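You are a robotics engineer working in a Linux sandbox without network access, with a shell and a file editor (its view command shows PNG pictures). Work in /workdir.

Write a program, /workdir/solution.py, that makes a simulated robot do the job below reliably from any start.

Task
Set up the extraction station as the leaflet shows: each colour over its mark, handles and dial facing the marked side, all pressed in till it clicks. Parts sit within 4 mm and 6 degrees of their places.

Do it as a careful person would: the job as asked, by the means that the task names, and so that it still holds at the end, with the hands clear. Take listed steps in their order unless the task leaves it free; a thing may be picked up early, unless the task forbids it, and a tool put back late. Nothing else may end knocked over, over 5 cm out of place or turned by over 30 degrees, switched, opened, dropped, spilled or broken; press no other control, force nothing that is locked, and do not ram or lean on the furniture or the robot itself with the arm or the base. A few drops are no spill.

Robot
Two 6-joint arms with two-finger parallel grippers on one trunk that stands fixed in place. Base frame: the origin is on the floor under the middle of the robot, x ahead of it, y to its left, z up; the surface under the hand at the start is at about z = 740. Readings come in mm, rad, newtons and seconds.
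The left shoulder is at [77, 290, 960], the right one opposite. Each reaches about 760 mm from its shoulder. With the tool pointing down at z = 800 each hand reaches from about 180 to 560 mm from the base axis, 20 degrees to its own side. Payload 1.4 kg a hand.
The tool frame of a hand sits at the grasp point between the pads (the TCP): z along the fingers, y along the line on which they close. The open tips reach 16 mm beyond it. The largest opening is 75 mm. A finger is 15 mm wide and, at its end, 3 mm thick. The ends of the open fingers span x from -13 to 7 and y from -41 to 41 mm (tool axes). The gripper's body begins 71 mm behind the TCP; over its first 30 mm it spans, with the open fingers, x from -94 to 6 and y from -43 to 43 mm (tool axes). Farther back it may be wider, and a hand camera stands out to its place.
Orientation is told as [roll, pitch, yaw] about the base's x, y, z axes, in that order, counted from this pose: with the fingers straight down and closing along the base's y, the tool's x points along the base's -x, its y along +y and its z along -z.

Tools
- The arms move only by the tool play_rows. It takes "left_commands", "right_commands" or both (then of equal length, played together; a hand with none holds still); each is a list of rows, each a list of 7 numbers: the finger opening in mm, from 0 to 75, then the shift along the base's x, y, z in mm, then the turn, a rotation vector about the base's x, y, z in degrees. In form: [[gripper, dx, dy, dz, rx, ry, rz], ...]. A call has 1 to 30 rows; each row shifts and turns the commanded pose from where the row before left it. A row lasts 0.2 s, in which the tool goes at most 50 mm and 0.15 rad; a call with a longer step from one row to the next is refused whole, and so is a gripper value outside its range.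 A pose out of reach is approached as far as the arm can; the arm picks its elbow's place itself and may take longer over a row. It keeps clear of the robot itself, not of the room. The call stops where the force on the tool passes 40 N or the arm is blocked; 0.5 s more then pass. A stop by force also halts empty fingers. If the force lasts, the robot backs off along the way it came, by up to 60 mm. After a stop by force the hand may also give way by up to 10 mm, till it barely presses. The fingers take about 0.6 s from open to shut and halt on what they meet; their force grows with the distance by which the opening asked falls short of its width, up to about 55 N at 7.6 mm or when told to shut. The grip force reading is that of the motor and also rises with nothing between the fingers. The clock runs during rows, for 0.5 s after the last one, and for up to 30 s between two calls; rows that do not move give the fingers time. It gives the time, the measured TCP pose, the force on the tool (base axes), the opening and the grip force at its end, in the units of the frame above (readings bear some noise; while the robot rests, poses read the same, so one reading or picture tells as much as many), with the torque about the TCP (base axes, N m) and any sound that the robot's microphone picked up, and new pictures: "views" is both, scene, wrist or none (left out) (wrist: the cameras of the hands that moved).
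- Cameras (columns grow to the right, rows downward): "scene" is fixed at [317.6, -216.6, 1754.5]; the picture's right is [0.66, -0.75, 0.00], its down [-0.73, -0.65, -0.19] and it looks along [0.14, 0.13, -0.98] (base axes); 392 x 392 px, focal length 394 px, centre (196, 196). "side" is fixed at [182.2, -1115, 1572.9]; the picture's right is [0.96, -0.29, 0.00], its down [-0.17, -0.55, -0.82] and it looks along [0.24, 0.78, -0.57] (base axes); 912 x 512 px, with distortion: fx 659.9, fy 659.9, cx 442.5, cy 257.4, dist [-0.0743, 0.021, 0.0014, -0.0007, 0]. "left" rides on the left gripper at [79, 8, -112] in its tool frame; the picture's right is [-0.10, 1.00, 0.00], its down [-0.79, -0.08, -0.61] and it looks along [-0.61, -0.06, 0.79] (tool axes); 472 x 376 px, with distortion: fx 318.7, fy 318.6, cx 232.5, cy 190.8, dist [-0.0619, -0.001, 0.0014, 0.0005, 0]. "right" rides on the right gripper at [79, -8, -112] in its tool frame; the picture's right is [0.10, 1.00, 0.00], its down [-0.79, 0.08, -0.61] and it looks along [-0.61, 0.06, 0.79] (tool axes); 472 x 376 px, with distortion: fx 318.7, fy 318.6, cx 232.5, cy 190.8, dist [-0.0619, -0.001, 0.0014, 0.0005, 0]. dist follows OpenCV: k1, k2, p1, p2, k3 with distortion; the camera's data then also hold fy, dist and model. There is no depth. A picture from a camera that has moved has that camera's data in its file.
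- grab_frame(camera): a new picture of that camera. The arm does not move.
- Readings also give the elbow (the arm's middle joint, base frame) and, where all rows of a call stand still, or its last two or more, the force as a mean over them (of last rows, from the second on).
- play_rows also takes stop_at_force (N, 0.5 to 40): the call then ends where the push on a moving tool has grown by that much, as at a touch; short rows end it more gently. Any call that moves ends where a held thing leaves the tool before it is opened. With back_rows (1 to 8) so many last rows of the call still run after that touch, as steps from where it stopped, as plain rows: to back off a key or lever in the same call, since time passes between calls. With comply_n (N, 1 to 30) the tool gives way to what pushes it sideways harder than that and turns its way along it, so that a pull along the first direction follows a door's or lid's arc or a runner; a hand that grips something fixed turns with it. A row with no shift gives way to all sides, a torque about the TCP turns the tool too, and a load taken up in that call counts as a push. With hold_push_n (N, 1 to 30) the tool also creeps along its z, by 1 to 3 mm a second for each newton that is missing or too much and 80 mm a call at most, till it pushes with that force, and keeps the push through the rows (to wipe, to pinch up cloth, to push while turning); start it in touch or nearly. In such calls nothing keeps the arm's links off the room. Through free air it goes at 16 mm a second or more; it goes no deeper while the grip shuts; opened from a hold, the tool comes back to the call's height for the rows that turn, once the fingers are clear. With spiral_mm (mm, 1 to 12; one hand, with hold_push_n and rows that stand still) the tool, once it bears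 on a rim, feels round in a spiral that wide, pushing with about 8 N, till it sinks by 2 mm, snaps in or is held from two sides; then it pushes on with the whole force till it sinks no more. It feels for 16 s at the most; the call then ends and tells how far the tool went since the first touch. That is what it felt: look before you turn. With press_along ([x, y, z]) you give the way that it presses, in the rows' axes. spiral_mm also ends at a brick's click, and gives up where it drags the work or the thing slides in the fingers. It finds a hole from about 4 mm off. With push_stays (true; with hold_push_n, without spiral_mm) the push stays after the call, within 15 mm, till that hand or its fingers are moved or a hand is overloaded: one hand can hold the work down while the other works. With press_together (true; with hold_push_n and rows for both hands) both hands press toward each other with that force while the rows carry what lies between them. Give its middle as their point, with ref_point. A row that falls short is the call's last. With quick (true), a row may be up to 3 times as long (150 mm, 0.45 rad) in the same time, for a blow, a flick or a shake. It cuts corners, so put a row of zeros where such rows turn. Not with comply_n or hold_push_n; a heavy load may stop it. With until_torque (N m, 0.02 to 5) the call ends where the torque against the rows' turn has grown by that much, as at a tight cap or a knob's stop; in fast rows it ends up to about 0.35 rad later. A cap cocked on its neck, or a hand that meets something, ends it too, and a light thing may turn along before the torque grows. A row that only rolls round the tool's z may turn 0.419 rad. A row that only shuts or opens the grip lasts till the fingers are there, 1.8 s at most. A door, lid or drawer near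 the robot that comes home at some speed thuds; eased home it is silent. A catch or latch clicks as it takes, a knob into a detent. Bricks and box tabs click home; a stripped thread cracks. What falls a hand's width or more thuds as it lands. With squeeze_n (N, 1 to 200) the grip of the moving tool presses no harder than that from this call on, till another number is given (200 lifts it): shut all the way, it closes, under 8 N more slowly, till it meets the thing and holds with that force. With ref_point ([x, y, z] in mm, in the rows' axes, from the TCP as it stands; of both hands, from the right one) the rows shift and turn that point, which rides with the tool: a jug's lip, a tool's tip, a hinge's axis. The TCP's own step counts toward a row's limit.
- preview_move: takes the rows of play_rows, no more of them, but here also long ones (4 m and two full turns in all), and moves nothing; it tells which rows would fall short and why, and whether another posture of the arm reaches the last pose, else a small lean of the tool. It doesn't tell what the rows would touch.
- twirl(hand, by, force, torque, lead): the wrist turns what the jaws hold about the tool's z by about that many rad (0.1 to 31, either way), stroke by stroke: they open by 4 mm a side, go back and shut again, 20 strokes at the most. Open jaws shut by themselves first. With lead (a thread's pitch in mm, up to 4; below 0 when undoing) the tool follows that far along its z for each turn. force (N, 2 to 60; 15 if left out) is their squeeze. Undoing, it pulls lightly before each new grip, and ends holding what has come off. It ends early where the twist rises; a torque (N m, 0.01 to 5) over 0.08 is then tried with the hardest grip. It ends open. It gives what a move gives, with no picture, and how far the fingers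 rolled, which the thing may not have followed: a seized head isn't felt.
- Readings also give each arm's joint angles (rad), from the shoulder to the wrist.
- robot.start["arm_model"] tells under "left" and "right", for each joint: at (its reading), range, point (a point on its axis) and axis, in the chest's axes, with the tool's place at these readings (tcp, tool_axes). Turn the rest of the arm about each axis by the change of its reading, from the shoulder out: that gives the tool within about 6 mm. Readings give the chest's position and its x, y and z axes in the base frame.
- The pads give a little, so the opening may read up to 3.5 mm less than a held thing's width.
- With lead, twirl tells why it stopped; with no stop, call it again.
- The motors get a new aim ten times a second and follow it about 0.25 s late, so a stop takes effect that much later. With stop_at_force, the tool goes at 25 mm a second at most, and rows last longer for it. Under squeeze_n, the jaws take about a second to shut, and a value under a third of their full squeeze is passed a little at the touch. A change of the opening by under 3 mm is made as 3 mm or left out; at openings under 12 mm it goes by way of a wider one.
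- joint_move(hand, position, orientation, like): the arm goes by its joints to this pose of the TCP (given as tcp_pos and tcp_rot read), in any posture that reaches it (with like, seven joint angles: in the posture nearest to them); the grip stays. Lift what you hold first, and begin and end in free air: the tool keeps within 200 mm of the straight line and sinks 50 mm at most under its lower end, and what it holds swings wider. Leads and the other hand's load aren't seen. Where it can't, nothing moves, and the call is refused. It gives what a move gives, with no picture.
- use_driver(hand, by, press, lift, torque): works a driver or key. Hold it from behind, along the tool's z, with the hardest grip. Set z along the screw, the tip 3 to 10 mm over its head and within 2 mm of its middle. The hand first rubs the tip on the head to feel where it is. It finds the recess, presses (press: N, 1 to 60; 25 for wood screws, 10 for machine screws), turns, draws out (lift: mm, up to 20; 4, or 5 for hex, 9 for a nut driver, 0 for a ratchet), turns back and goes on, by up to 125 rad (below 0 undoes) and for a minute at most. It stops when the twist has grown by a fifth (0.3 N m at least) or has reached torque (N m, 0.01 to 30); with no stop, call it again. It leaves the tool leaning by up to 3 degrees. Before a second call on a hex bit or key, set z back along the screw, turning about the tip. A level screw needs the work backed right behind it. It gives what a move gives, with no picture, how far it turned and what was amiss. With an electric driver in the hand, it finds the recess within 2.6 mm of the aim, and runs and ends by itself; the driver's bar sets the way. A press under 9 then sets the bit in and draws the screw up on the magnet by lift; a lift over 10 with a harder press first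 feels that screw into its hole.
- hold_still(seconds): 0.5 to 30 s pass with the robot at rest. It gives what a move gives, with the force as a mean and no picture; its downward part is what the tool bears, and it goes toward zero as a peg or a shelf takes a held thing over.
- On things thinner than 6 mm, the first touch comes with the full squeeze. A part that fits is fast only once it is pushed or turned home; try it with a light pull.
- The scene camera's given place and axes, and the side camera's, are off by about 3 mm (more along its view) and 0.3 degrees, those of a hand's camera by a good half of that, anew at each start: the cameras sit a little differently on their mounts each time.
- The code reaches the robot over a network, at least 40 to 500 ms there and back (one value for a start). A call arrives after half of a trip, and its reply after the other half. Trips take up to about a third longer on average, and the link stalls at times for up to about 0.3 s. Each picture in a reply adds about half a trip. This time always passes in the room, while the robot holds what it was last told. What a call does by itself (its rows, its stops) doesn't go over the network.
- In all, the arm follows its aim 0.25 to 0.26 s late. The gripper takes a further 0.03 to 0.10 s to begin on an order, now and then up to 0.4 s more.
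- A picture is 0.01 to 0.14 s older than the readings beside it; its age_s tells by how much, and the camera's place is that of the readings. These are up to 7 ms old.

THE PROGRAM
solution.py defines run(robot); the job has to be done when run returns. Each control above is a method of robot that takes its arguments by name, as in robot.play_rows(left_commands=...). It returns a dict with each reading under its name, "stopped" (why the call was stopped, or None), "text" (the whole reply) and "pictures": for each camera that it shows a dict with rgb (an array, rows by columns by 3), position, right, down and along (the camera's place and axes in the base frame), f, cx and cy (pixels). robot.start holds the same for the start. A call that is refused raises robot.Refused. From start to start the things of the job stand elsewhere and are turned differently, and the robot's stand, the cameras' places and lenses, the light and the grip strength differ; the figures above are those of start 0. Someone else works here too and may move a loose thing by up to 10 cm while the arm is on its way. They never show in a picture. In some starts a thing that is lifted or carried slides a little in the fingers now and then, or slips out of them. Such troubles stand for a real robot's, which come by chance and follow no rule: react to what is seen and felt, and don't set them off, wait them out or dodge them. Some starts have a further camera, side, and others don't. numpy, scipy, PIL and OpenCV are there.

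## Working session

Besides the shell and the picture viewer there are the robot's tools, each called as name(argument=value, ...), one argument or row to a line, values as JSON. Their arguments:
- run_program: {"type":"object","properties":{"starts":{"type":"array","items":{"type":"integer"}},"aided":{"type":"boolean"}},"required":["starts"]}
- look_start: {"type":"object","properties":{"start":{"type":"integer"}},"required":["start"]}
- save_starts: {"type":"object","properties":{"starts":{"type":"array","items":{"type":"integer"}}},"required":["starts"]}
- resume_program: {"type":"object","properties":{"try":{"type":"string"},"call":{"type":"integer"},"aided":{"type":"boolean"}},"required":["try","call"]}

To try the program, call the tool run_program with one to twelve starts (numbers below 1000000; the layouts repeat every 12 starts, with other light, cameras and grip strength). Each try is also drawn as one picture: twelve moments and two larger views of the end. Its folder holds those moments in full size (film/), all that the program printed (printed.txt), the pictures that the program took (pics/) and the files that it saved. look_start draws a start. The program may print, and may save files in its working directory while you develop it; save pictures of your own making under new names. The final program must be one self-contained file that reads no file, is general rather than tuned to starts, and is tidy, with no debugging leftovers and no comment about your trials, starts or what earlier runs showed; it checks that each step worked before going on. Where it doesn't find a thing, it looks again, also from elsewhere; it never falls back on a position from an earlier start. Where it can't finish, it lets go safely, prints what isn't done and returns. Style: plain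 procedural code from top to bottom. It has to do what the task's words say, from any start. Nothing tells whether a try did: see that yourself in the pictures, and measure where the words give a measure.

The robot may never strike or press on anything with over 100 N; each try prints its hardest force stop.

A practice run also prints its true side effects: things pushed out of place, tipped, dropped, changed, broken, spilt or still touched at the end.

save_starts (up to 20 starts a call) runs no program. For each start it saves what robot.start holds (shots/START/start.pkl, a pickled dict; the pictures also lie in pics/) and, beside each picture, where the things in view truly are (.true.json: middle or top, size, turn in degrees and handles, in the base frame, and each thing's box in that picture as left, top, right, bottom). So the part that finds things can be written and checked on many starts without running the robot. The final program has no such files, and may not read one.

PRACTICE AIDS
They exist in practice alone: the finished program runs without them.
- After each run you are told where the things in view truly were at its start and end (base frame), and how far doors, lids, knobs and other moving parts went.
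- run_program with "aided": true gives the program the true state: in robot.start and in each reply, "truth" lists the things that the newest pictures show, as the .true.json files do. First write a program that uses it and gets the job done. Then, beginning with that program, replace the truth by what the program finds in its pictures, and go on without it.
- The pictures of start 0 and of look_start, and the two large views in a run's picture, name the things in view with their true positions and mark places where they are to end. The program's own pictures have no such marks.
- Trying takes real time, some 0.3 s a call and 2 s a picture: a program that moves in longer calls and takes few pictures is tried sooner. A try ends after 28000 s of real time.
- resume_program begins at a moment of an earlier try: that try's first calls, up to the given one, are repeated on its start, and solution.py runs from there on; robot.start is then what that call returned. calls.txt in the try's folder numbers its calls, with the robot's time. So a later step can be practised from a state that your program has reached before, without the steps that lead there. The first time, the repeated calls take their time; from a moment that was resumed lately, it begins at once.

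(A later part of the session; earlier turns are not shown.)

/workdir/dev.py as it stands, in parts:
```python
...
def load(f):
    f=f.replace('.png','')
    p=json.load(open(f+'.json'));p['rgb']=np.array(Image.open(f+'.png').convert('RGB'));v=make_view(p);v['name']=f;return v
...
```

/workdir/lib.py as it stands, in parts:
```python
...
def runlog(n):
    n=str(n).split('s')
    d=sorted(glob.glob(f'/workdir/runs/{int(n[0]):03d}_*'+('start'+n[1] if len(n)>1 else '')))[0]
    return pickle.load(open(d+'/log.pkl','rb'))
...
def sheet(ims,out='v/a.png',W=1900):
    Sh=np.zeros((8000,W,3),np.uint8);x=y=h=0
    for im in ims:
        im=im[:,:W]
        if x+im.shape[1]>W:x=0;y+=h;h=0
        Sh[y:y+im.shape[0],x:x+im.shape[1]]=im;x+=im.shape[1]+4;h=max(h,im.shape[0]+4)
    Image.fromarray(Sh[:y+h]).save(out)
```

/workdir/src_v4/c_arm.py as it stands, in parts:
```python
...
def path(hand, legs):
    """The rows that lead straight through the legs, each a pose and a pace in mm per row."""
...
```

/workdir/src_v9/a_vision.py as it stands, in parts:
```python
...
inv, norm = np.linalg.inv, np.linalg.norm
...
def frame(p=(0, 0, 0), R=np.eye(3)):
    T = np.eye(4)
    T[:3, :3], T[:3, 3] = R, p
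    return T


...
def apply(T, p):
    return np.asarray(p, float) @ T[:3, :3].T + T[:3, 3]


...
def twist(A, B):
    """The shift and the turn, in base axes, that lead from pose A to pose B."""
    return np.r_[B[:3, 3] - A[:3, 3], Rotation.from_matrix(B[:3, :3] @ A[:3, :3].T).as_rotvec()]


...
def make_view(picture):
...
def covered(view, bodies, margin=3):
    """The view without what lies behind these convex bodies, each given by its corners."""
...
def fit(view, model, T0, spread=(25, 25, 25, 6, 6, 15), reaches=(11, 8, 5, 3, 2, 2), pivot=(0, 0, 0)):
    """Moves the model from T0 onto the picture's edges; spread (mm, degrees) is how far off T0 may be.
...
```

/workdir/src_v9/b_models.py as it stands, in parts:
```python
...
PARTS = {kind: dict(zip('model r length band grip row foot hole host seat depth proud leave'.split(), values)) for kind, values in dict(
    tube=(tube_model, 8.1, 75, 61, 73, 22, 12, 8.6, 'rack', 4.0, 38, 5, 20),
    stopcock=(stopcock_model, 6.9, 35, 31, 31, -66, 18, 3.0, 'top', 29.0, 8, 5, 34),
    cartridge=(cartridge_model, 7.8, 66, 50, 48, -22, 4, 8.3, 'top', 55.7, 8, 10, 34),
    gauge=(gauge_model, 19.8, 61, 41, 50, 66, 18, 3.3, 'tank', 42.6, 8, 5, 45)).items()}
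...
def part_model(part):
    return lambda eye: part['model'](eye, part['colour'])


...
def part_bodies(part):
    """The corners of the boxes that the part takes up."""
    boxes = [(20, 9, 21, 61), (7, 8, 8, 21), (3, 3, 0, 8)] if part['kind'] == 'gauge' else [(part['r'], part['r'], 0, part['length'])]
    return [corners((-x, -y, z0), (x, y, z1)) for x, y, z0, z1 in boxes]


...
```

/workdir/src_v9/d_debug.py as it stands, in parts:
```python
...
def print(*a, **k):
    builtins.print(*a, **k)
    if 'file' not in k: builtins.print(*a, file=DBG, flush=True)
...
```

View /workdir/runs/034_start76/film.png

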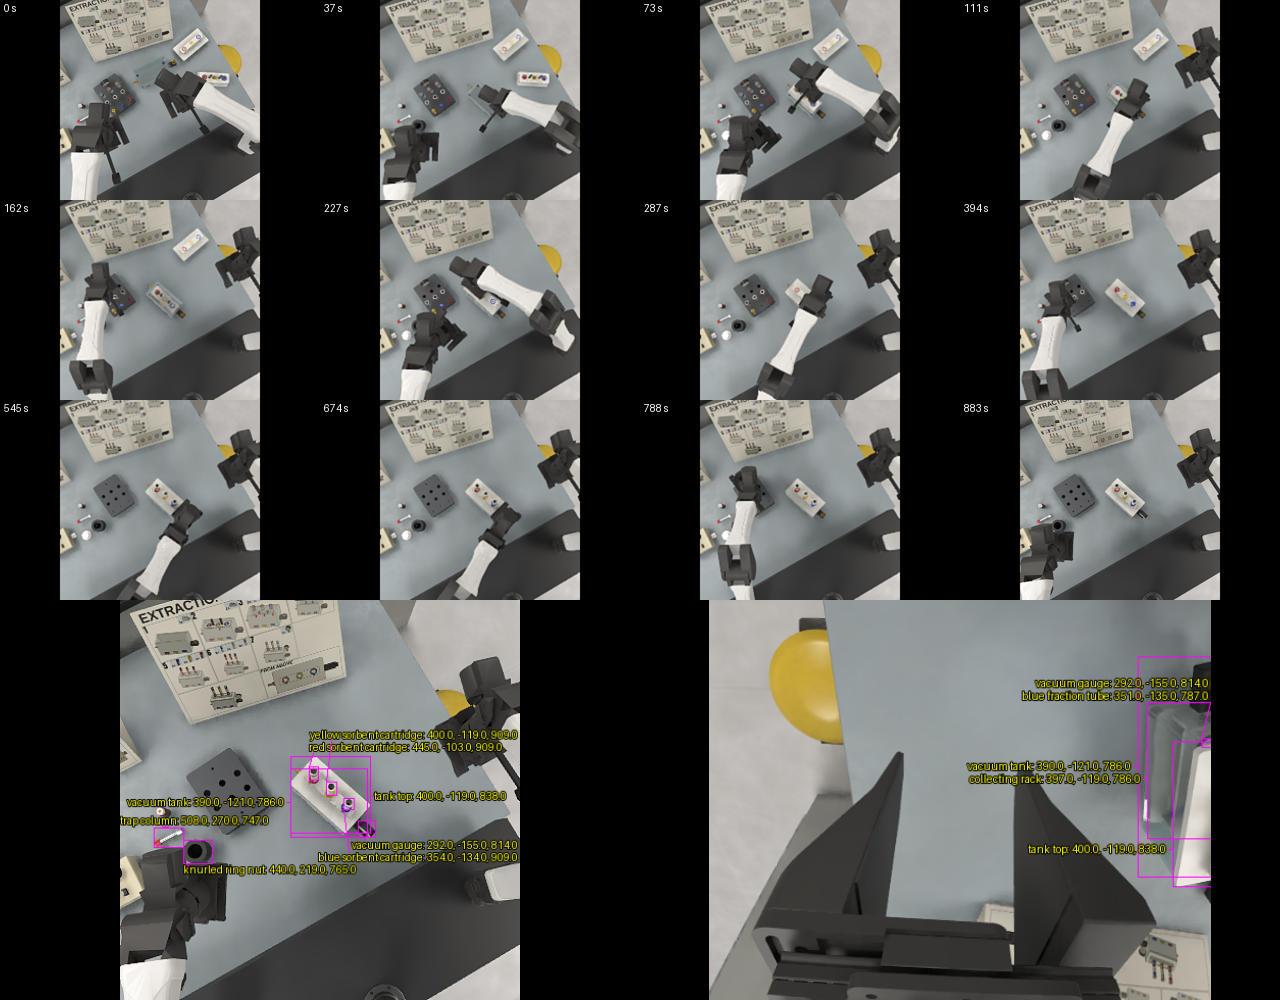

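```bash
cd /workdir; ls runs/034_start76 runs/034_start76/film; ls runs/034_start76/pics | wc -l; ls runs/034_start76/pics | tail -5; cat runs/034_start76/printed.txt; df -h /workdir | tail -1
```

```text
runs/034_start76:
calls.txt
film
film.png
pics
printed.txt
solution.py

runs/034_start76/film:
00_0s.png
01_37s.png
02_73s.png
03_111s.png
04_162s.png
05_227s.png
06_287s.png
07_394s.png
08_545s.png
09_674s.png
10_788s.png
11_883s.png
292
554_left.png
557_left.json
557_left.png
565_left.json
565_left.png
Trouble with the gauge: it does not go home.
The station is set up.
/dev/vda        252G  6.4G   75G   8% /
```

```bash
cd /workdir; awk '$2>480' runs/034_start76/calls.txt | awk '{printf "%s:%s:%s ", $1,$2,substr($4,1,4)}' | fold -w 220; echo; ls runs/034_start76/pics/*.png | xargs -n1 basename | tail -60 | tr '\n' ' '; cat runs/034_start76/pics/565_left.json | head -c 900
```

```text
286:480.6:play 287:484.2:play 288:484.4:grab 289:486.8:play 290:487.1:grab 291:491.0:play 292:491.2:grab 293:495.1:play 294:496.6:play 295:498.4:play 296:500.2:play 297:502.9:play 298:504.2:play 299:506.0:play 300:506.2:
grab 301:510.9:play 302:511.2:grab 303:514.0:play 304:515.5:play 305:516.8:play 306:517.0:grab 307:519.5:play 308:523.4:play 309:523.6:grab 310:527.5:play 311:527.7:grab 312:532.4:play 313:532.6:grab 314:535.5:play 315:5
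38.1:play 316:539.4:play 317:540.4:play 318:541.5:play 319:541.7:grab 320:544.5:play 321:545.8:play 322:546.8:play 323:547.9:play 324:548.1:grab 325:551.1:play 326:552.4:play 327:553.3:play 328:554.4:play 329:554.6:grab 
330:557.7:play 331:559.0:play 332:559.9:play 333:561.1:play 334:561.3:grab 335:564.6:play 336:564.9:grab 337:571.6:play 338:572.9:play 339:573.8:play 340:575.0:play 341:575.1:grab 342:581.4:play 343:582.7:play 344:583.8:
play 345:585.2:play 346:585.4:grab 347:588.5:play 348:589.8:play 349:590.7:play 350:591.8:play 351:592.0:grab 352:595.0:play 353:596.3:play 354:597.4:play 355:598.5:play 356:598.7:grab 357:601.6:play 358:602.9:play 359:6
04.0:play 360:605.1:play 361:605.4:grab 362:608.4:play 363:608.6:grab 364:616.6:play 365:619.2:play 366:620.5:play 367:621.4:play 368:622.5:play 369:622.7:grab 370:629.4:play 371:630.7:play 372:631.6:play 373:632.9:play 
374:633.1:grab 375:636.2:play 376:636.4:grab 377:639.4:play 378:642.0:play 379:643.3:play 380:644.2:play 381:645.3:play 382:645.6:grab 383:651.2:play 384:653.7:play 385:655.1:play 386:656.2:play 387:657.3:play 388:657.5:
grab 389:665.8:play 390:667.1:play 391:668.3:play 392:669.4:play 393:669.6:grab 394:672.4:play 395:673.8:play 396:674.7:play 397:676.1:play 398:676.3:grab 399:679.3:play 400:680.7:play 401:681.6:play 402:683.0:play 403:6
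83.1:grab 404:686.2:play 405:686.4:grab 406:689.4:play 407:692.0:play 408:694.5:play 409:695.9:play 410:697.0:play 411:698.1:play 412:698.3:grab 413:706.3:play 414:708.9:play 415:710.2:play 416:711.3:play 417:712.5:play 
418:712.6:grab 419:715.6:play 420:716.9:play 421:718.1:play 422:719.4:play 423:719.6:grab 424:722.5:play 425:723.8:play 426:724.7:play 427:725.8:play 428:728.2:play 429:729.1:play 430:733.4:play 431:733.6:grab 432:734.8:
grab 433:738.9:play 434:739.1:grab 435:743.5:play 436:743.7:grab 437:746.2:play 438:746.4:grab 439:748.0:grab 440:752.0:play 441:752.1:grab 442:755.6:play 443:755.8:grab 444:757.9:play 445:758.1:grab 446:759.8:grab 447:7
63.7:play 448:764.0:grab 449:767.9:play 450:768.1:grab 451:772.3:play 452:772.5:grab 453:775.5:play 454:775.6:grab 455:778.6:play 456:781.5:play 457:783.0:play 458:784.5:play 459:786.0:play 460:788.3:play 461:789.4:play 
462:791.1:play 463:793.7:play 464:793.9:grab 465:795.1:play 466:795.3:grab 467:798.3:play 468:801.4:play 469:802.9:play 470:804.7:play 471:804.9:grab 472:807.8:play 473:811.8:play 474:812.0:grab 475:815.4:play 476:815.6:
grab 477:824.1:play 478:824.2:grab 479:832.5:play 480:835.1:play 481:836.4:play 482:837.3:play 483:838.5:play 484:838.6:grab 485:841.6:play 486:844.1:play 487:845.5:play 488:846.4:play 489:847.7:play 490:847.9:grab 491:8
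50.9:play 492:852.2:play 493:853.1:play 494:854.2:play 495:854.5:grab 496:857.5:play 497:858.8:play 498:859.7:play 499:860.8:play 500:861.0:grab 501:864.1:play 502:865.4:play 503:865.6:grab 504:867.7:play 505:869.5:play 
506:871.0:play 507:874.3:play 508:875.7:play 509:877.4:play 510:877.6:grab 511:882.0:play 512:882.9:play 
324_left.png 328_left.png 331_left.png 333_left.png 336_left.png 344_left.png 346_left.png 350_left.png 354_left.png 356_left.png 358_left.png 364_left.png 370_left.png 375_left.png 380_left.png 382_left.png 388_left.png 393_left.png 398_left.png 403_left.png 409_left.png 411_left.png 417_left.png 422_left.png 424_left.png 431_left.png 437_left.png 442_left.png 448_left.png 453_left.png 455_left.png 462_left.png 469_left.png 474_left.png 482_left.png 483_left.png 485_left.png 487_left.png 489_left.png 490_left.png 493_left.png 495_left.png 497_left.png 498_left.png 500_left.png 502_left.png 504_left.png 506_left.png 517_left.png 519_left.png 524_left.png 527_left.png 529_left.png 531_left.png 538_left.png 544_left.png 549_left.png 554_left.png 557_left.png 565_left.png {"position": [244.0, -42.9, 928.1], "right": [0.9538, 0.2932, 0.0656], "down": [0.0097, -0.2484, 0.9686], "along": [0.3003, -0.9232, -0.2398], "f": 318.7, "cx": 232.5, "cy": 190.8, "fy": 318.6, "dist": [-0.0619, -0.001, 0.0014, 0.0005, 0], "model": "radial", "age_s": 0.028}
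```

```bash
cd /workdir; python3 build.py e_steps.py; cat an27.py; for d in runs/034_*; do echo $d $(tail -1 $d/calls.txt); done
```

```text
1474 lines
from lib import *
import re
ax=[np.full((480,480,3),255,np.uint8) for _ in range(3)]
for a,kind in zip(ax,('stopcock','cartridge','gauge')):
  rows=[]
  for d in sorted(sum([glob.glob('runs/%s_start*'%r) for r in sys.argv[1:]],[])):
    lines=open(d+'/dbg.txt').read().split('\n');part=None
    R=turn(Z*np.radians(-158))
    for j,l in enumerate(lines):
        m=re.match(r'\[(\d+) .*grip (\w+ (stopcock|cartridge|tube)|gauge)',l)
        if m: part=m.group(2)
        m=re.match(r'\[(\d+) .*entry (\d+) \[([^\]]*)\]',l)
        if m and part and kind in part:
            k=int(m.group(2));off=np.array(m.group(3).split(),float)
            s=np.array(re.search(r'left \[([^\]]*)\]',lines[j-1]).group(1).split(),float)
            sun=R.T@(.55*np.sqrt(max(k-1,0))*turn(2.4*k*Z)@X)
            lev=dict(stopcock=31,cartridge=48,gauge=50)[kind]
            pre=-R.T@(s[:3]+np.cross(np.radians(s[3:]),-lev*Z)); o=R.T@(off[:3]+np.cross(np.radians(off[3:]),-lev*Z))
            nx=[x for x in lines[j+1:j+16] if 'MISSED' in x or 'snap' in x]
            miss=not nx or 'MISSED' in nx[0]
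            rows.append((k,miss,*(sun+pre)[:2],*(sun+o)[:2],off[2]))
            if kind=='gauge' and (miss or k): print(d[5:],k,'MISS' if miss else 'in  ',(sun+pre)[:2],(sun+o)[:2],off[2])
  r=np.array(rows);ok=r[:,1]==0
  print(kind,'first tries',(r[:,0]==0).sum(),'missed',r[r[:,0]==0,1].sum(),'all',len(r),'in mean',r[ok,2:6].mean(0).round(2).tolist(),'sd',r[ok,2:6].std(0).round(2).tolist(),'miss mean',r[~ok,2:6].mean(0).round(2).tolist())
  for g in range(0,481,80): cv2.line(a,(g,0),(g,480),(200,)*3 if g!=240 else (0,)*3);cv2.line(a,(0,g),(480,g),(200,)*3 if g!=240 else (0,)*3)
  for x in r: cv2.circle(a,(int(240+80*x[2]),int(240-80*x[3])),4,(255,0,0) if x[1] else (0,160,0) if x[0]==0 else (0,0,255),-1)
  cv2.putText(a,kind,(5,20),0,.7,(0,0,0))
sheet(ax)
runs/034_start70 296 554.5 s play_rows
runs/034_start71 321 596.9 s play_rows
runs/034_start72 318 580.5 s play_rows
runs/034_start73 339 604.2 s play_rows
runs/034_start74 326 560.0 s play_rows
runs/034_start75 298 523.7 s play_rows
runs/034_start76 512 882.9 s play_rows
runs/034_start77 318 642.5 s play_rows
runs/034_start78 352 567.4 s play_rows
runs/034_start79 325 573.8 s play_rows
runs/034_start80 335 540.2 s play_rows
runs/034_start81 320 560.3 s play_rows
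```

run_program(
  starts=[76,78],
  aided=true,
)

```text
start 76: the program ran to its end; ended at 639 s after 362 calls; force stops 0; side effects: none; picture: runs/035_start76/film.png
truly, at the start (base frame, mm): vacuum tank middle [538.0, -139.0, 786.0], turned -92.0 degrees; collecting rack middle [374.0, -381.0, 780.0], turned -122.0 degrees; tank top middle [583.0, -374.0, 758.0], turned -78.0 degrees; red fraction tube middle [560.0, 89.0, 789.0], turned -82.0 degrees; yellow fraction tube middle [566.0, 45.0, 789.0], turned -82.0 degrees; blue fraction tube middle [554.0, 132.0, 789.0], turned -82.0 degrees; vacuum gauge middle [603.0, 95.0, 788.0], turned -82.0 degrees; red stopcock middle [474.0, 33.0, 775.0], turned -82.0 degrees; red sorbent cartridge middle [522.0, 39.0, 777.0], turned -82.0 degrees; yellow stopcock middle [462.0, 120.0, 775.0], turned -82.0 degrees; yellow sorbent cartridge middle [516.0, 83.0, 777.0], turned -82.0 degrees; blue stopcock middle [468.0, 77.0, 775.0], turned -82.0 degrees; blue sorbent cartridge middle [510.0, 127.0, 777.0], turned -82.0 degrees; knurled ring nut middle [440.0, 219.0, 765.0], turned -90.0 degrees; stator middle [430.0, 297.0, 751.0], turned -90.0 degrees; cartridge stand middle [538.0, 86.0, 753.0], turned -82.0 degrees
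truly, at the end (base frame, mm): vacuum tank middle [391.0, -124.0, 786.0], turned -161.0 degrees; collecting rack middle [398.0, -122.0, 786.0], turned -161.0 degrees; tank top middle [400.0, -122.0, 838.0], turned -161.0 degrees; red fraction tube middle [443.0, -107.0, 787.0], turned -161.0 degrees; yellow fraction tube middle [398.0, -122.0, 787.0], turned -161.0 degrees; blue fraction tube middle [352.0, -137.0, 787.0], turned -161.0 degrees; vacuum gauge middle [292.0, -158.0, 814.0], turned -162.0 degrees; red stopcock middle [444.0, -102.0, 867.0], turned -161.0 degrees; red sorbent cartridge middle [446.0, -107.0, 909.0], turned -159.0 degrees; yellow stopcock middle [399.0, -118.0, 867.0], turned -159.0 degrees; yellow sorbent cartridge middle [400.0, -122.0, 909.0], turned -160.0 degrees; blue stopcock middle [353.0, -133.0, 867.0], turned -161.0 degrees; blue sorbent cartridge middle [355.0, -137.0, 909.0], turned -160.0 degrees; knurled ring nut middle [440.0, 219.0, 765.0], turned -90.0 degrees; stator middle [430.0, 297.0, 751.0], turned -90.0 degrees; trap column middle [508.0, 270.0, 747.0], turned -90.0 degrees
The station is set up.

start 78: the program ran to its end; ended at 554 s after 338 calls; force stops 0; side effects: none; picture: runs/035_start78/film.png
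truly, at the start (base frame, mm): vacuum tank middle [583.0, -127.0, 786.0], turned -89.0 degrees; collecting rack middle [456.0, -295.0, 780.0], turned -112.0 degrees; tank top middle [715.0, -328.0, 758.0], turned -100.0 degrees; red fraction tube middle [521.0, 85.0, 789.0], turned -98.0 degrees; yellow fraction tube middle [515.0, 41.0, 789.0], turned -98.0 degrees; blue fraction tube middle [527.0, 128.0, 789.0], turned -98.0 degrees; vacuum gauge middle [564.0, 79.0, 788.0], turned -98.0 degrees; red stopcock middle [423.0, 54.0, 775.0], turned -98.0 degrees; red sorbent cartridge middle [471.0, 47.0, 777.0], turned -98.0 degrees; yellow stopcock middle [435.0, 141.0, 775.0], turned -98.0 degrees; yellow sorbent cartridge middle [477.0, 91.0, 777.0], turned -98.0 degrees; blue stopcock middle [429.0, 97.0, 775.0], turned -98.0 degrees; blue sorbent cartridge middle [483.0, 134.0, 777.0], turned -98.0 degrees; cartridge stand middle [499.0, 88.0, 753.0], turned -98.0 degrees; knurled ring nut middle [540.0, 219.0, 765.0], turned -90.0 degrees; stator middle [530.0, 297.0, 751.0], turned -90.0 degrees
truly, at the end (base frame, mm): vacuum tank middle [392.0, -111.0, 786.0], turned -157.0 degrees; collecting rack middle [399.0, -109.0, 786.0], turned -157.0 degrees; tank top middle [401.0, -108.0, 838.0], turned -157.0 degrees; red fraction tube middle [444.0, -90.0, 787.0], turned -156.0 degrees; yellow fraction tube middle [399.0, -110.0, 787.0], turned -157.0 degrees; blue fraction tube middle [355.0, -129.0, 787.0], turned -157.0 degrees; vacuum gauge middle [296.0, -152.0, 814.0], turned -158.0 degrees; red stopcock middle [443.0, -85.0, 867.0], turned -156.0 degrees; red sorbent cartridge middle [445.0, -90.0, 909.0], turned -156.0 degrees; yellow stopcock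 middle [399.0, -104.0, 867.0], turned -157.0 degrees; yellow sorbent cartridge middle [401.0, -108.0, 909.0], turned -157.0 degrees; blue stopcock middle [355.0, -123.0, 867.0], turned -156.0 degrees; blue sorbent cartridge middle [357.0, -127.0, 909.0], turned -156.0 degrees; cartridge stand middle [499.0, 89.0, 753.0], turned -98.0 degrees; knurled ring nut middle [540.0, 219.0, 765.0], turned -90.0 degrees; stator middle [530.0, 297.0, 751.0], turned -90.0 degrees
The station is set up.
```

```bash
cd /workdir; sed -n '/grip gauge/,$p' runs/035_start76/dbg.txt | cut -c1-200 | head -120; echo; grep -c MISSED runs/035_*/dbg.txt; grep MISSED runs/035_start78/dbg.txt
```

```text
[242 576s] grip gauge 38.50 [([603.0, 98.0, 789.0], -82.0, 1)]
[242 576s]   see #93 stand [536.   81.5 747. ] rpy [  0.6  -0.5 -81.8] 0.82 100
[242 576s]   see #93 ('gauge', 3) [600.9  91.4 766.1] rpy [  0.7  -0.9 -80.4] 0.94 64
[242 576s]   held [ 0.   3.7 -2.1 -0.5  0.9 -0.6] middle 0.02 0.01
[244 583s]   see #94 ('gauge', 3) [259.3 -93.9 879.8] rpy [  -0.8   -0.5 -159.6] 0.96 65
[244 583s]    follow [ 0.2 -0.1  0.1  0.1 -0.3 -0. ] 38.50 [([271.0, -89.0, 896.0], -161.0, 3)]
[244 583s]   see #94 tank [ 378.6 -123.6  746.3] rpy [  -1.    -3.5 -159.5] 0.70 332
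[244 583s]   see #94 port [ 378.2 -123.1  746.2] rpy [  -1.    -3.5 -159.5] 0.70 30
[245 586s]   see #95 ('gauge', 3) [ 258.8 -167.8  816. ] rpy [  -1.    -0.2 -159.3] 0.99 67
[245 586s]    follow [ 0.   0.   0.   0.1 -0.  -0. ] 38.50 [([270.0, -162.0, 831.0], -161.0, 1)]
[245 586s]   see #95 tank [ 384.8 -122.8  753.8] rpy [  -0.9   -0.8 -159.2] 0.67 77
[245 586s]   see #95 port [ 385.  -123.3  753.6] rpy [  -0.9   -0.8 -159.2] 0.97 36
[245 586s]   hover off [22.4  3.8 -3.  -0.3  0.6  0. ]
[246 591s] settle left [-0.2 -3.1  3.3 -0.8 -0.1  0.1] bias [ 1.5 -1.   4.9 -0.5 -0.1  0.1]
[246 591s]   see #96 ('gauge', 3) [ 282.2 -160.9  809.9] rpy [  -0.8    0.3 -159.3] 0.99 67
[246 591s]    follow [-0.  0. -0. -0.  0. -0.] 38.50 [([290.0, -156.0, 825.0], -162.0, 2)]
[246 591s]   see #96 tank [ 390.7 -124.3  756.1] rpy [   1.     0.6 -159. ] 0.59 70
[246 591s]   see #96 port [ 390.6 -124.7  755.9] rpy [   1.     0.6 -159. ] 0.72 26
[246 591s]   hover off [ 1.8 -2.5  2.6 -1.5 -0.9  0.3]
[247 599s] settle left [ 0.1 -1.4  2.2 -0.6 -0.2 -0.1] bias [ 1.5 -1.9  6.5 -0.9 -0.3 -0. ]
[248 602s] settle left [-0.  -1.2 -0.5  0.   0.1 -0. ] bias [ 1.5 -2.8  6.1 -0.9 -0.2 -0. ]
[249 603s]   entry 0 [ 0.1  0.6  6.5 -0.1  0.  -0.1] [([293.0, -158.0, 820.0], -161.0, 0)]
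[249 603s]   MISSED gauge
[251 605s]   see #97 ('gauge', 3) [ 283.1 -163.7  809.9] rpy [  -0.6   -0.2 -159.1] 0.99 67
[251 605s]    follow [ 0.  -0.1 -0.  -0.1 -0.   0. ] 38.50 [([293.0, -158.0, 824.0], -161.0, 1)]
[251 605s]   see #97 tank [ 387.7 -123.   756.5] rpy [  -0.2   -0.2 -158.9] 0.58 61
[251 605s]   see #97 port [ 387.8 -123.4  756.3] rpy [  -0.2   -0.2 -158.9] 0.73 24
[251 605s]   hover off [-0.9 -0.1  4.4 -0.4 -0.2  0.2]
[252 613s] settle left [ 0.5  1.3 -0.9  0.3 -0.2  0.2] bias [ 1.9 -1.8  5.5 -0.6 -0.4  0.1]
[253 616s] settle left [-0.7 -0.8  0.2  0.2  0.2 -0.2] bias [ 1.5 -2.4  5.7 -0.5 -0.2 -0. ]
[254 617s]   entry 1 [0.6 1.  0.2 0.2 0.2 0. ] [([292.0, -158.0, 815.0], -161.0, 1)]
[254 617s]   see #98 ('gauge', 3) [ 283.3 -163.4  799.4] rpy [  -0.3    0.1 -159.1] 0.99 67
[254 617s]    follow [-0.2 -0.  -0.  -0.   0.3 -0.1] 38.50 [([292.0, -158.0, 815.0], -161.0, 1)]
[254 617s]   see #98 tank [ 388.5 -123.9  754.8] rpy [  -0.1   -0.1 -159.1] 0.60 53
[254 617s]   see #98 port [ 388.6 -124.2  754.7] rpy [  -0.1   -0.1 -159.2] 0.73 24
[254 617s]   faced -0.12 [([292.0, -158.0, 815.0], -161.0, 1)] [([391.0, -124.0, 786.0], -161.0, 0)]
[255 624s]   push 5 [-0.7  1.  -1.7  0.5  0.2 -0.3] [([292.0, -158.0, 815.0], -161.0, 0)] [([391.0, -124.0, 786.0], -161.0, 0)] [-1.0, 0.9, 7.4]
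[256 626s]   push 10 [-0.7  1.6 -4.3  0.9  0.6 -0.4] [([293.0, -158.0, 814.0], -162.0, 1)] [([391.0, -124.0, 786.0], -161.0, 0)] [-4.7, 4.0, 15.8]
[257 628s]    ! None ['heard: snap']
[257 628s]   push 13 [-1.7  1.4 -6.5  1.8  1.  -0.4] [([292.0, -158.0, 814.0], -162.0, 1)] [([391.0, -124.0, 786.0], -161.0, 0)] [-6.2, 10.0, 21.7]
[260 634s]   see #99 tank [ 388.8 -121.8  757.3] rpy [  -0.2   -0.1 -159.1] 0.71 156
[260 634s]   see #99 port [ 389.1 -121.   757.3] rpy [  -0.2   -0.1 -159.1] 0.41 9
[260 634s]   see #99 ('gauge', 3) [ 283.8 -162.4  799.9] rpy [  -0.3    0.5 -159.4] 0.90 62
[260 634s]   sits gauge [ 0.4 -0.1 -0.3  0.3 -0.5 -0.3] 0.90 [([292.0, -158.0, 814.0], -162.0, 0)] [([391.0, -124.0, 786.0], -161.0, 0)]
[260 634s] ===== gauge calls so far 360
The station is set up.

runs/035_start76/dbg.txt:6
runs/035_start78/dbg.txt:2
[141 323s]   MISSED yellow stopcock
[163 372s]   MISSED red stopcock
```

```bash
cd /workdir; cat > an31.py <<'EOF'
from lib import *
import os
d='runs/034_start76/pics/'
fs=sorted(glob.glob(d+'*_left.png'))
fs=[f for f in fs if int(os.path.basename(f)[:3])>=344]
L,V=runlog('35s76')
part=dict(PARTS['gauge'],kind='gauge',colour=3)
v=V[97]; Tg=[f for f in v['fits'] if f[0]==('gauge',3)][0][1]; Tp=[f for f in v['fits'] if f[0]=='port'][0][1]
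Cg=inv(v['T'])@Tg
ims=[]
for f in fs:
    p=json.load(open(f[:-3]+'json'));p['rgb']=np.array(Image.open(f).convert('RGB'))
    view=make_view(p)
    if view['T'][0,3]>300 or view['T'][2,3]>960: print(os.path.basename(f),view['T'][:3,3]);continue
    G,sh,met=fit(view,part_model(part),view['T']@Cg,(2,2,4,4,2,8),(8,6,4,2,2),50*Z)
    vv=covered(view,[apply(G,b) for b in part_bodies(part)])
    best=max((fit(vv,port_model,G@frame((-113+dx,dy,-53.6)),(4,4,2,.1,.1,.1),(8,6,4,3,2,2)) for dx in (-4,0,4) for dy in (-4,0,4)),key=lambda f:f[2])
    P=best[0]
    print(os.path.basename(f),view['T'][:3,3],'g %.2f'%sh,six(twist(Cg,inv(view['T'])@G)),'port %.2f'%best[1],(inv(P)@G)[:3,3]-[113,0,50.5],rpy(G))
    ims.append((os.path.basename(f),view,G,P))
pickle.dump(ims,open('/tmp/ims.pkl','wb'))
out=[]
for n,view,G,P in ims[2:6]+ims[-6:-2]:
    im=cv2.resize(view['rgb'],None,fx=1,fy=1)[::-1,::-1].copy();cv2.putText(im,n,(5,20),0,.6,(255,255,0),2);out.append(im)
sheet(out)
EOF
OMP_NUM_THREADS=1 python3 an31.py
```

```text
Traceback (most recent call last):
  File "/workdir/an31.py", line 1, in <module>
    from lib import *
  File "/workdir/lib.py", line 4, in <module>
    for _f in ['a_vision','b_models','c_arm','e_steps']: exec(compile(open(f'/workdir/src/{_f}.py').read(),_f,'exec'))
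                                                              ~~~~~~~^^^^^^^^^^^^^^^^^^^^^^^^^^^^^^^^^^^^^^^^^^^^^^^^
  File "e_steps", line 722
    if not carry_out(survey):  #FINAL
    ^^
IndentationError: expected an indented block after 'if' statement on line 721
```

View /workdir/v/a.png

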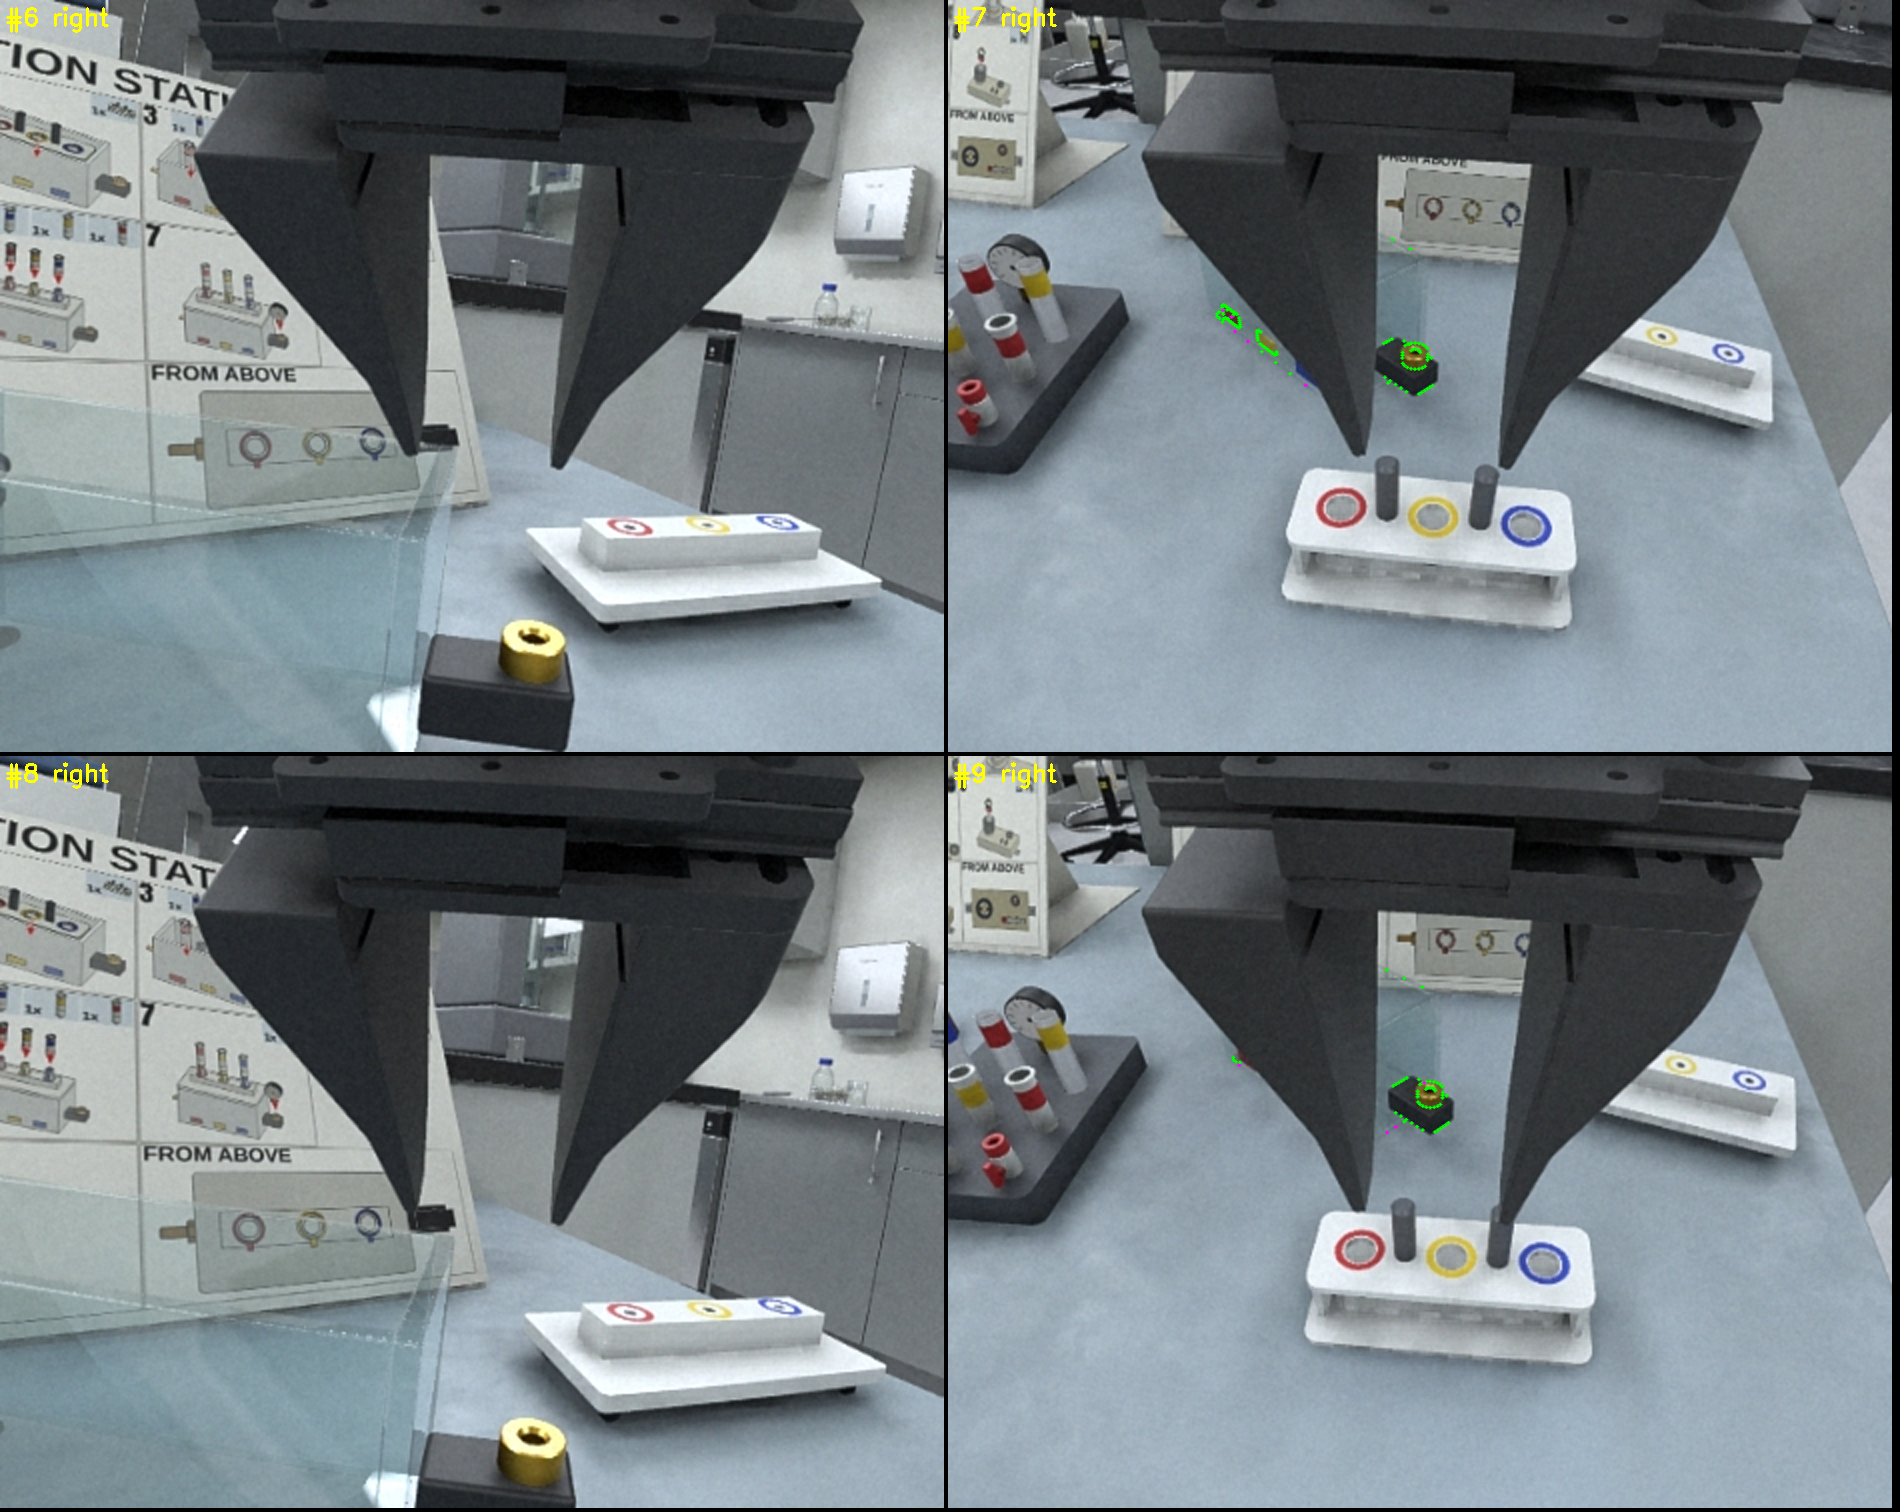

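```bash
cd /workdir; python3 - <<'EOF'
s=open('lib.py').read()
s=s.replace("exec(compile(open(f'/workdir/src/{_f}.py').read(),_f,'exec'))","exec(compile(''.join(l for l in open(f'/workdir/src/{_f}.py') if '#FINAL' not in l),_f,'exec'))")
open('lib.py','w').write(s)
EOF
OMP_NUM_THREADS=1 python3 an31.py
```

```text
344_left.png [ 397.1   19.4 1006.1]
346_left.png [468.7  83.2 900.8]
350_left.png [468.3  82.6 848.7]Traceback (most recent call last):
  File "/workdir/an31.py", line 19, in <module>
    print(os.path.basename(f),view['T'][:3,3],'g %.2f'%sh,six(twist(Cg,inv(view['T'])@G)),'port %.2f'%best[1],(inv(P)@G)[:3,3]-[113,0,50.5],rpy(G))
                                                          ^^^
NameError: name 'six' is not defined
```

```bash
cd /workdir; cat >> lib.py <<'EOF'
def rpy(T): return Rotation.from_matrix(T[:3, :3]).as_euler('xyz', degrees=True)
def six(d): return np.r_[d[:3], np.degrees(d[3:])]
EOF
OMP_NUM_THREADS=1 python3 an31.py
```

```text
344_left.png [ 397.1   19.4 1006.1]
346_left.png [468.7  83.2 900.8]
350_left.png [468.3  82.6 848.7]
354_left.png [221.   31.  956.8] g 1.00 [-2.1  0.4  3.1 -0.9 -1.  -3. ] port 0.00 [4.  4.  3.1] [   4.1   -1.1 -159.4]
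356_left.png [216.5 -39.6 896.9] g 0.97 [-1.8  0.4  3.2 -0.9 -0.9 -2.6] port 0.00 [4.  4.  3.1] [   2.9   -3.7 -159.1]
358_left.png [238.6 -36.1 894.3] g 1.00 [-2.   0.4  3.2 -1.  -1.  -2.9] port 0.97 [ 1.4 -5.6  6.3] [   1.    -4.2 -157.8]
364_left.png [242.9 -38.4 895.2] g 0.92 [-1.8  0.4  3.1 -0.9 -1.  -2.6] port 0.98 [-1.1  0.8  9.3] [   2.5   -3.7 -158.3]
370_left.png [242.  -37.8 893.1] g 1.00 [-2.   0.4  3.1 -0.8 -1.  -2.9] port 1.00 [-0.9 -0.5  6.5] [   2.1   -4.2 -157.6]
375_left.png [243.1 -38.4 892.4] g 0.95 [-1.8  0.3  2.8 -0.5 -1.1 -2.7] port 0.98 [-2.6  0.9  7.5] [   2.5   -3.7 -157.9]
380_left.png [242.5 -34.8 890.4] g 0.92 [-2.4  0.1  1.   2.  -1.4 -3.4] port 0.82 [-2.4 -4.4  5. ] [   0.    -4.3 -157.8]
382_left.png [239.  -35.5 883.9] g 0.94 [-2.5  0.1  1.   1.9 -1.4 -3.6] port 0.95 [-0.5  0.4  6.9] [   3.1   -3.8 -158. ]
388_left.png [236.1 -35.9 888.6] g 0.91 [-2.4  0.   0.8  2.3 -1.4 -3.6] port 0.97 [-0.2 -2.7  7.6] [   1.8   -4.3 -157.5]
393_left.png [238.5 -38.  887.6] g 0.91 [-2.5  0.1  0.8  2.2 -1.3 -3.7] port 0.26 [1.1 4.  2.1] [   3.5   -4.2 -157.8]
398_left.png [239.5 -33.5 887.2] g 0.91 [-2.7 -0.   0.3  2.9 -1.5 -3.8] port 0.98 [-0.5 -3.2  9.9] [   2.3   -3.9 -158.3]
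403_left.png [238.5 -36.  882.7] g 0.91 [-2.8  0.   0.3  2.9 -1.7 -3.9] port 0.95 [0.7 0.2 7.3] [   3.3   -4.1 -158.2]
409_left.png [242.1 -36.7 886. ] g 0.91 [-2.7 -0.   0.2  3.  -1.5 -3.9] port 0.98 [-4.2  1.4  8.6] [   2.4   -4.1 -157.1]
411_left.png [237.5 -37.  883.9] g 0.91 [-2.8 -0.   0.2  3.  -1.6 -4. ] port 0.98 [1.2 1.  9.1] [   3.    -4.2 -157.9]
417_left.png [238.  -34.6 884.3] g 0.91 [-2.8 -0.   0.1  3.  -1.8 -4. ] port 1.00 [ 0.6 -2.8  5.9] [   1.9   -4.3 -158.1]
422_left.png [241.5 -39.  885.6] g 0.91 [-2.9 -0.   0.1  3.2 -1.5 -4.2] port 0.33 [-3.8 -0.1  5.8] [   3.    -4.5 -157.1]
424_left.png [239.1 -36.6 883.9] g 0.91 [-2.8 -0.   0.1  3.1 -1.5 -4. ] port 0.29 [-1.8 -4.4  5.7] [   2.9   -4.1 -157.7]
431_left.png [239.8 -34.6 884.1] g 0.91 [-3.  -0.1 -0.2  3.6 -1.5 -4.3] port 0.97 [-1.5 -2.   6.8] [   1.8   -4.3 -157.6]
437_left.png [237.  -35.3 881.4] g 0.91 [-3.1 -0.1 -0.2  3.5 -1.7 -4.4] port 0.97 [ 1.2 -1.5  5.6] [   2.6   -4.3 -158. ]
442_left.png [239.5 -37.3 883.8] g 0.91 [-3.2 -0.1 -0.3  3.6 -1.6 -4.5] port 1.00 [-2.1  1.3  8. ] [   2.5   -4.2 -157.7]
448_left.png [233.6 -36.8 882.6] g 0.91 [-3.2 -0.1 -0.3  3.6 -1.8 -4.5] port 1.00 [ 3.3 -1.   7.3] [   2.7   -4.6 -158.3]
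453_left.png [238.  -40.  885.4] g 0.91 [-3.2 -0.1 -0.3  3.6 -1.7 -4.5] port 0.25 [1.7 2.2 4.2] [   2.8   -4.1 -157.9]
455_left.png [238.6 -34.  881. ] g 0.91 [-3.3 -0.1 -0.3  3.6 -1.7 -4.6] port 1.00 [-1.1 -1.4  7.7] [   2.9   -4.1 -158. ]
462_left.png [241.6 -35.5 881.4] g 0.87 [-3.7 -0.1 -1.8  5.7 -2.  -5.2] port 0.98 [-3.5 -0.4  7.4] [   1.2   -4.3 -158.7]
469_left.png [231.8 -36.2 881.3] g 0.80 [-0.2 -0.6 -2.   6.  -1.2 -0.3] port 0.32 [-1.9  1.9  4.1] [   2.6    0.7 -157.3]
474_left.png [237.2 -39.2 879. ] g 0.80 [-0.2 -0.6 -2.   6.1 -1.3 -0.2] port 0.28 [-4.2  0.8  4.5] [   3.4    1.1 -158.1]
482_left.png [469.2  76.2 964.8]
483_left.png [469.2  76.2 964.7]
485_left.png [ 252.7  149.9 1068. ]
487_left.png [ 332.1  158.9 1042.6]
489_left.png [470.   82.8 953.7]
490_left.png [470.1  82.7 953.8]
493_left.png [ 246.7  151.1 1060.2]
495_left.png [ 326.2  160.8 1035.6]
497_left.png [469.1  82.6 956.2]
498_left.png [469.2  82.5 956.2]
500_left.png [ 245.3  151.  1059.5]
502_left.png [ 328.   161.1 1038.9]
504_left.png [466.5  81.9 857.1]
506_left.png [463.8  73.5 847.7]
517_left.png [472.1  83.1 906.1]
519_left.png [475.8  83.  905.8]
524_left.png [475.   80.4 860.8]
527_left.png [210.3  28.  965.6]
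529_left.png [218.8 -44.6 906.4] g 1.00 [-1.7 -1.4  4.  -4.5 -1.3 -2.1] port 0.00 [4.  4.  3.1] [   2.9   -4.1 -158.8]
531_left.png [240.2 -39.5 900.9] g 1.00 [-1.8 -1.5  4.  -4.4 -1.3 -2.2] port 0.95 [ 1.1 -4.9  6.4] [   2.2   -3.8 -158.7]
538_left.png [241.3 -40.2 900.1] g 1.00 [-1.9 -1.5  3.9 -4.3 -1.3 -2.3] port 0.94 [-0.  -3.1  5.6] [   2.8   -3.8 -158.6]
544_left.png [242.8 -42.8 904.1] g 0.97 [-1.7 -1.5  3.7 -4.  -1.2 -2.1] port 0.98 [-1.8  0.7  9.5] [   2.6   -3.5 -157.8]
549_left.png [240.6 -39.7 899.9] g 1.00 [-1.9 -1.5  3.6 -3.9 -1.3 -2.3] port 0.94 [ 0.  -3.8  5.7] [   2.5   -4.2 -158.1]
554_left.png [243.9 -42.6 902.5] g 1.00 [-1.9 -1.6  3.5 -3.7 -1.3 -2.3] port 0.98 [-1.   0.9  8.9] [   2.7   -4.1 -158.3]
557_left.png [241.2 -39.6 885.9] g 0.97 [-2.1 -1.5  3.5 -3.7 -1.4 -2.6] port 0.56 [-0.9 -7.3  0.6] [   3.3   -3.8 -158.7]
565_left.png [244.  -42.9 928.1] g 0.00 [ 0. -0.  0. -0.  0. -0.] port 0.19 [ 5.2 -0.   3.7] [  -0.9   -0.9 -157.9]
```

View /workdir/v/a.png

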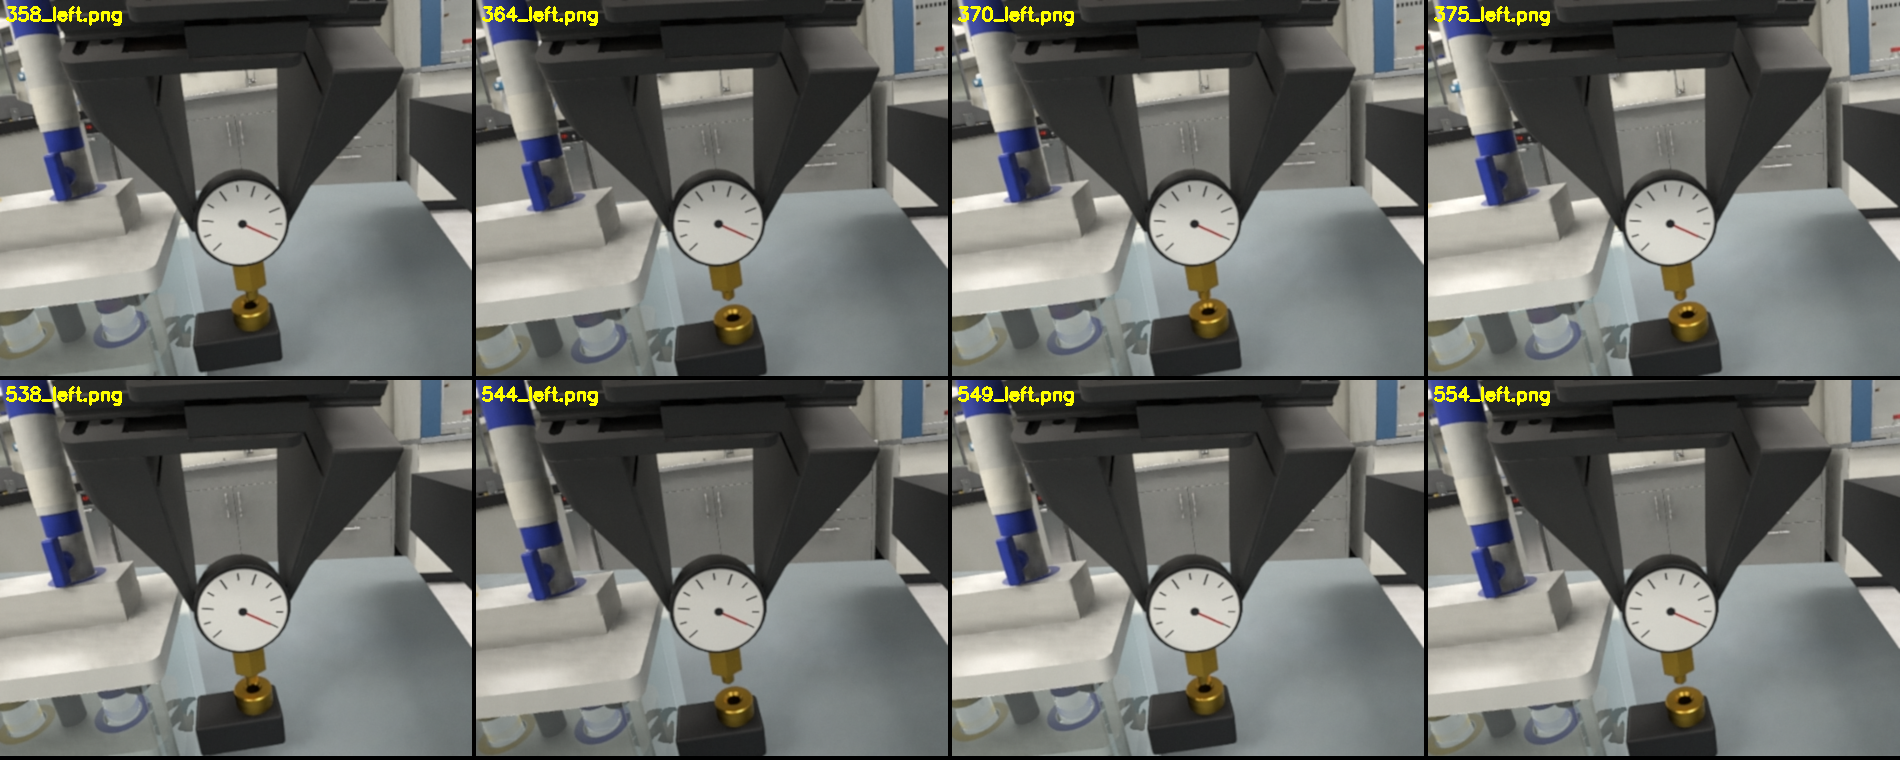

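```bash
cd /workdir; cat > solution.py <<'EOF'
import pickle
def run(robot):
    r = robot.start
    print({k: v for k, v in r.items() if k.startswith('left')})
    out = [r]
    for cam in ('left', 'scene', 'side'):
        try:
            g = robot.grab_frame(camera=cam)
        except robot.Refused as e:
            print(e); continue
        out.append(g)
        print(cam, [(t['name'], t['centre'], t['yaw'], t['tilt']) for t in g.get('truth', []) if 'vacuum' in t['name'] or 'top' in t['name']])
    pickle.dump(out, open('probe.pkl', 'wb'))
EOF
```

```text
(no output)
```

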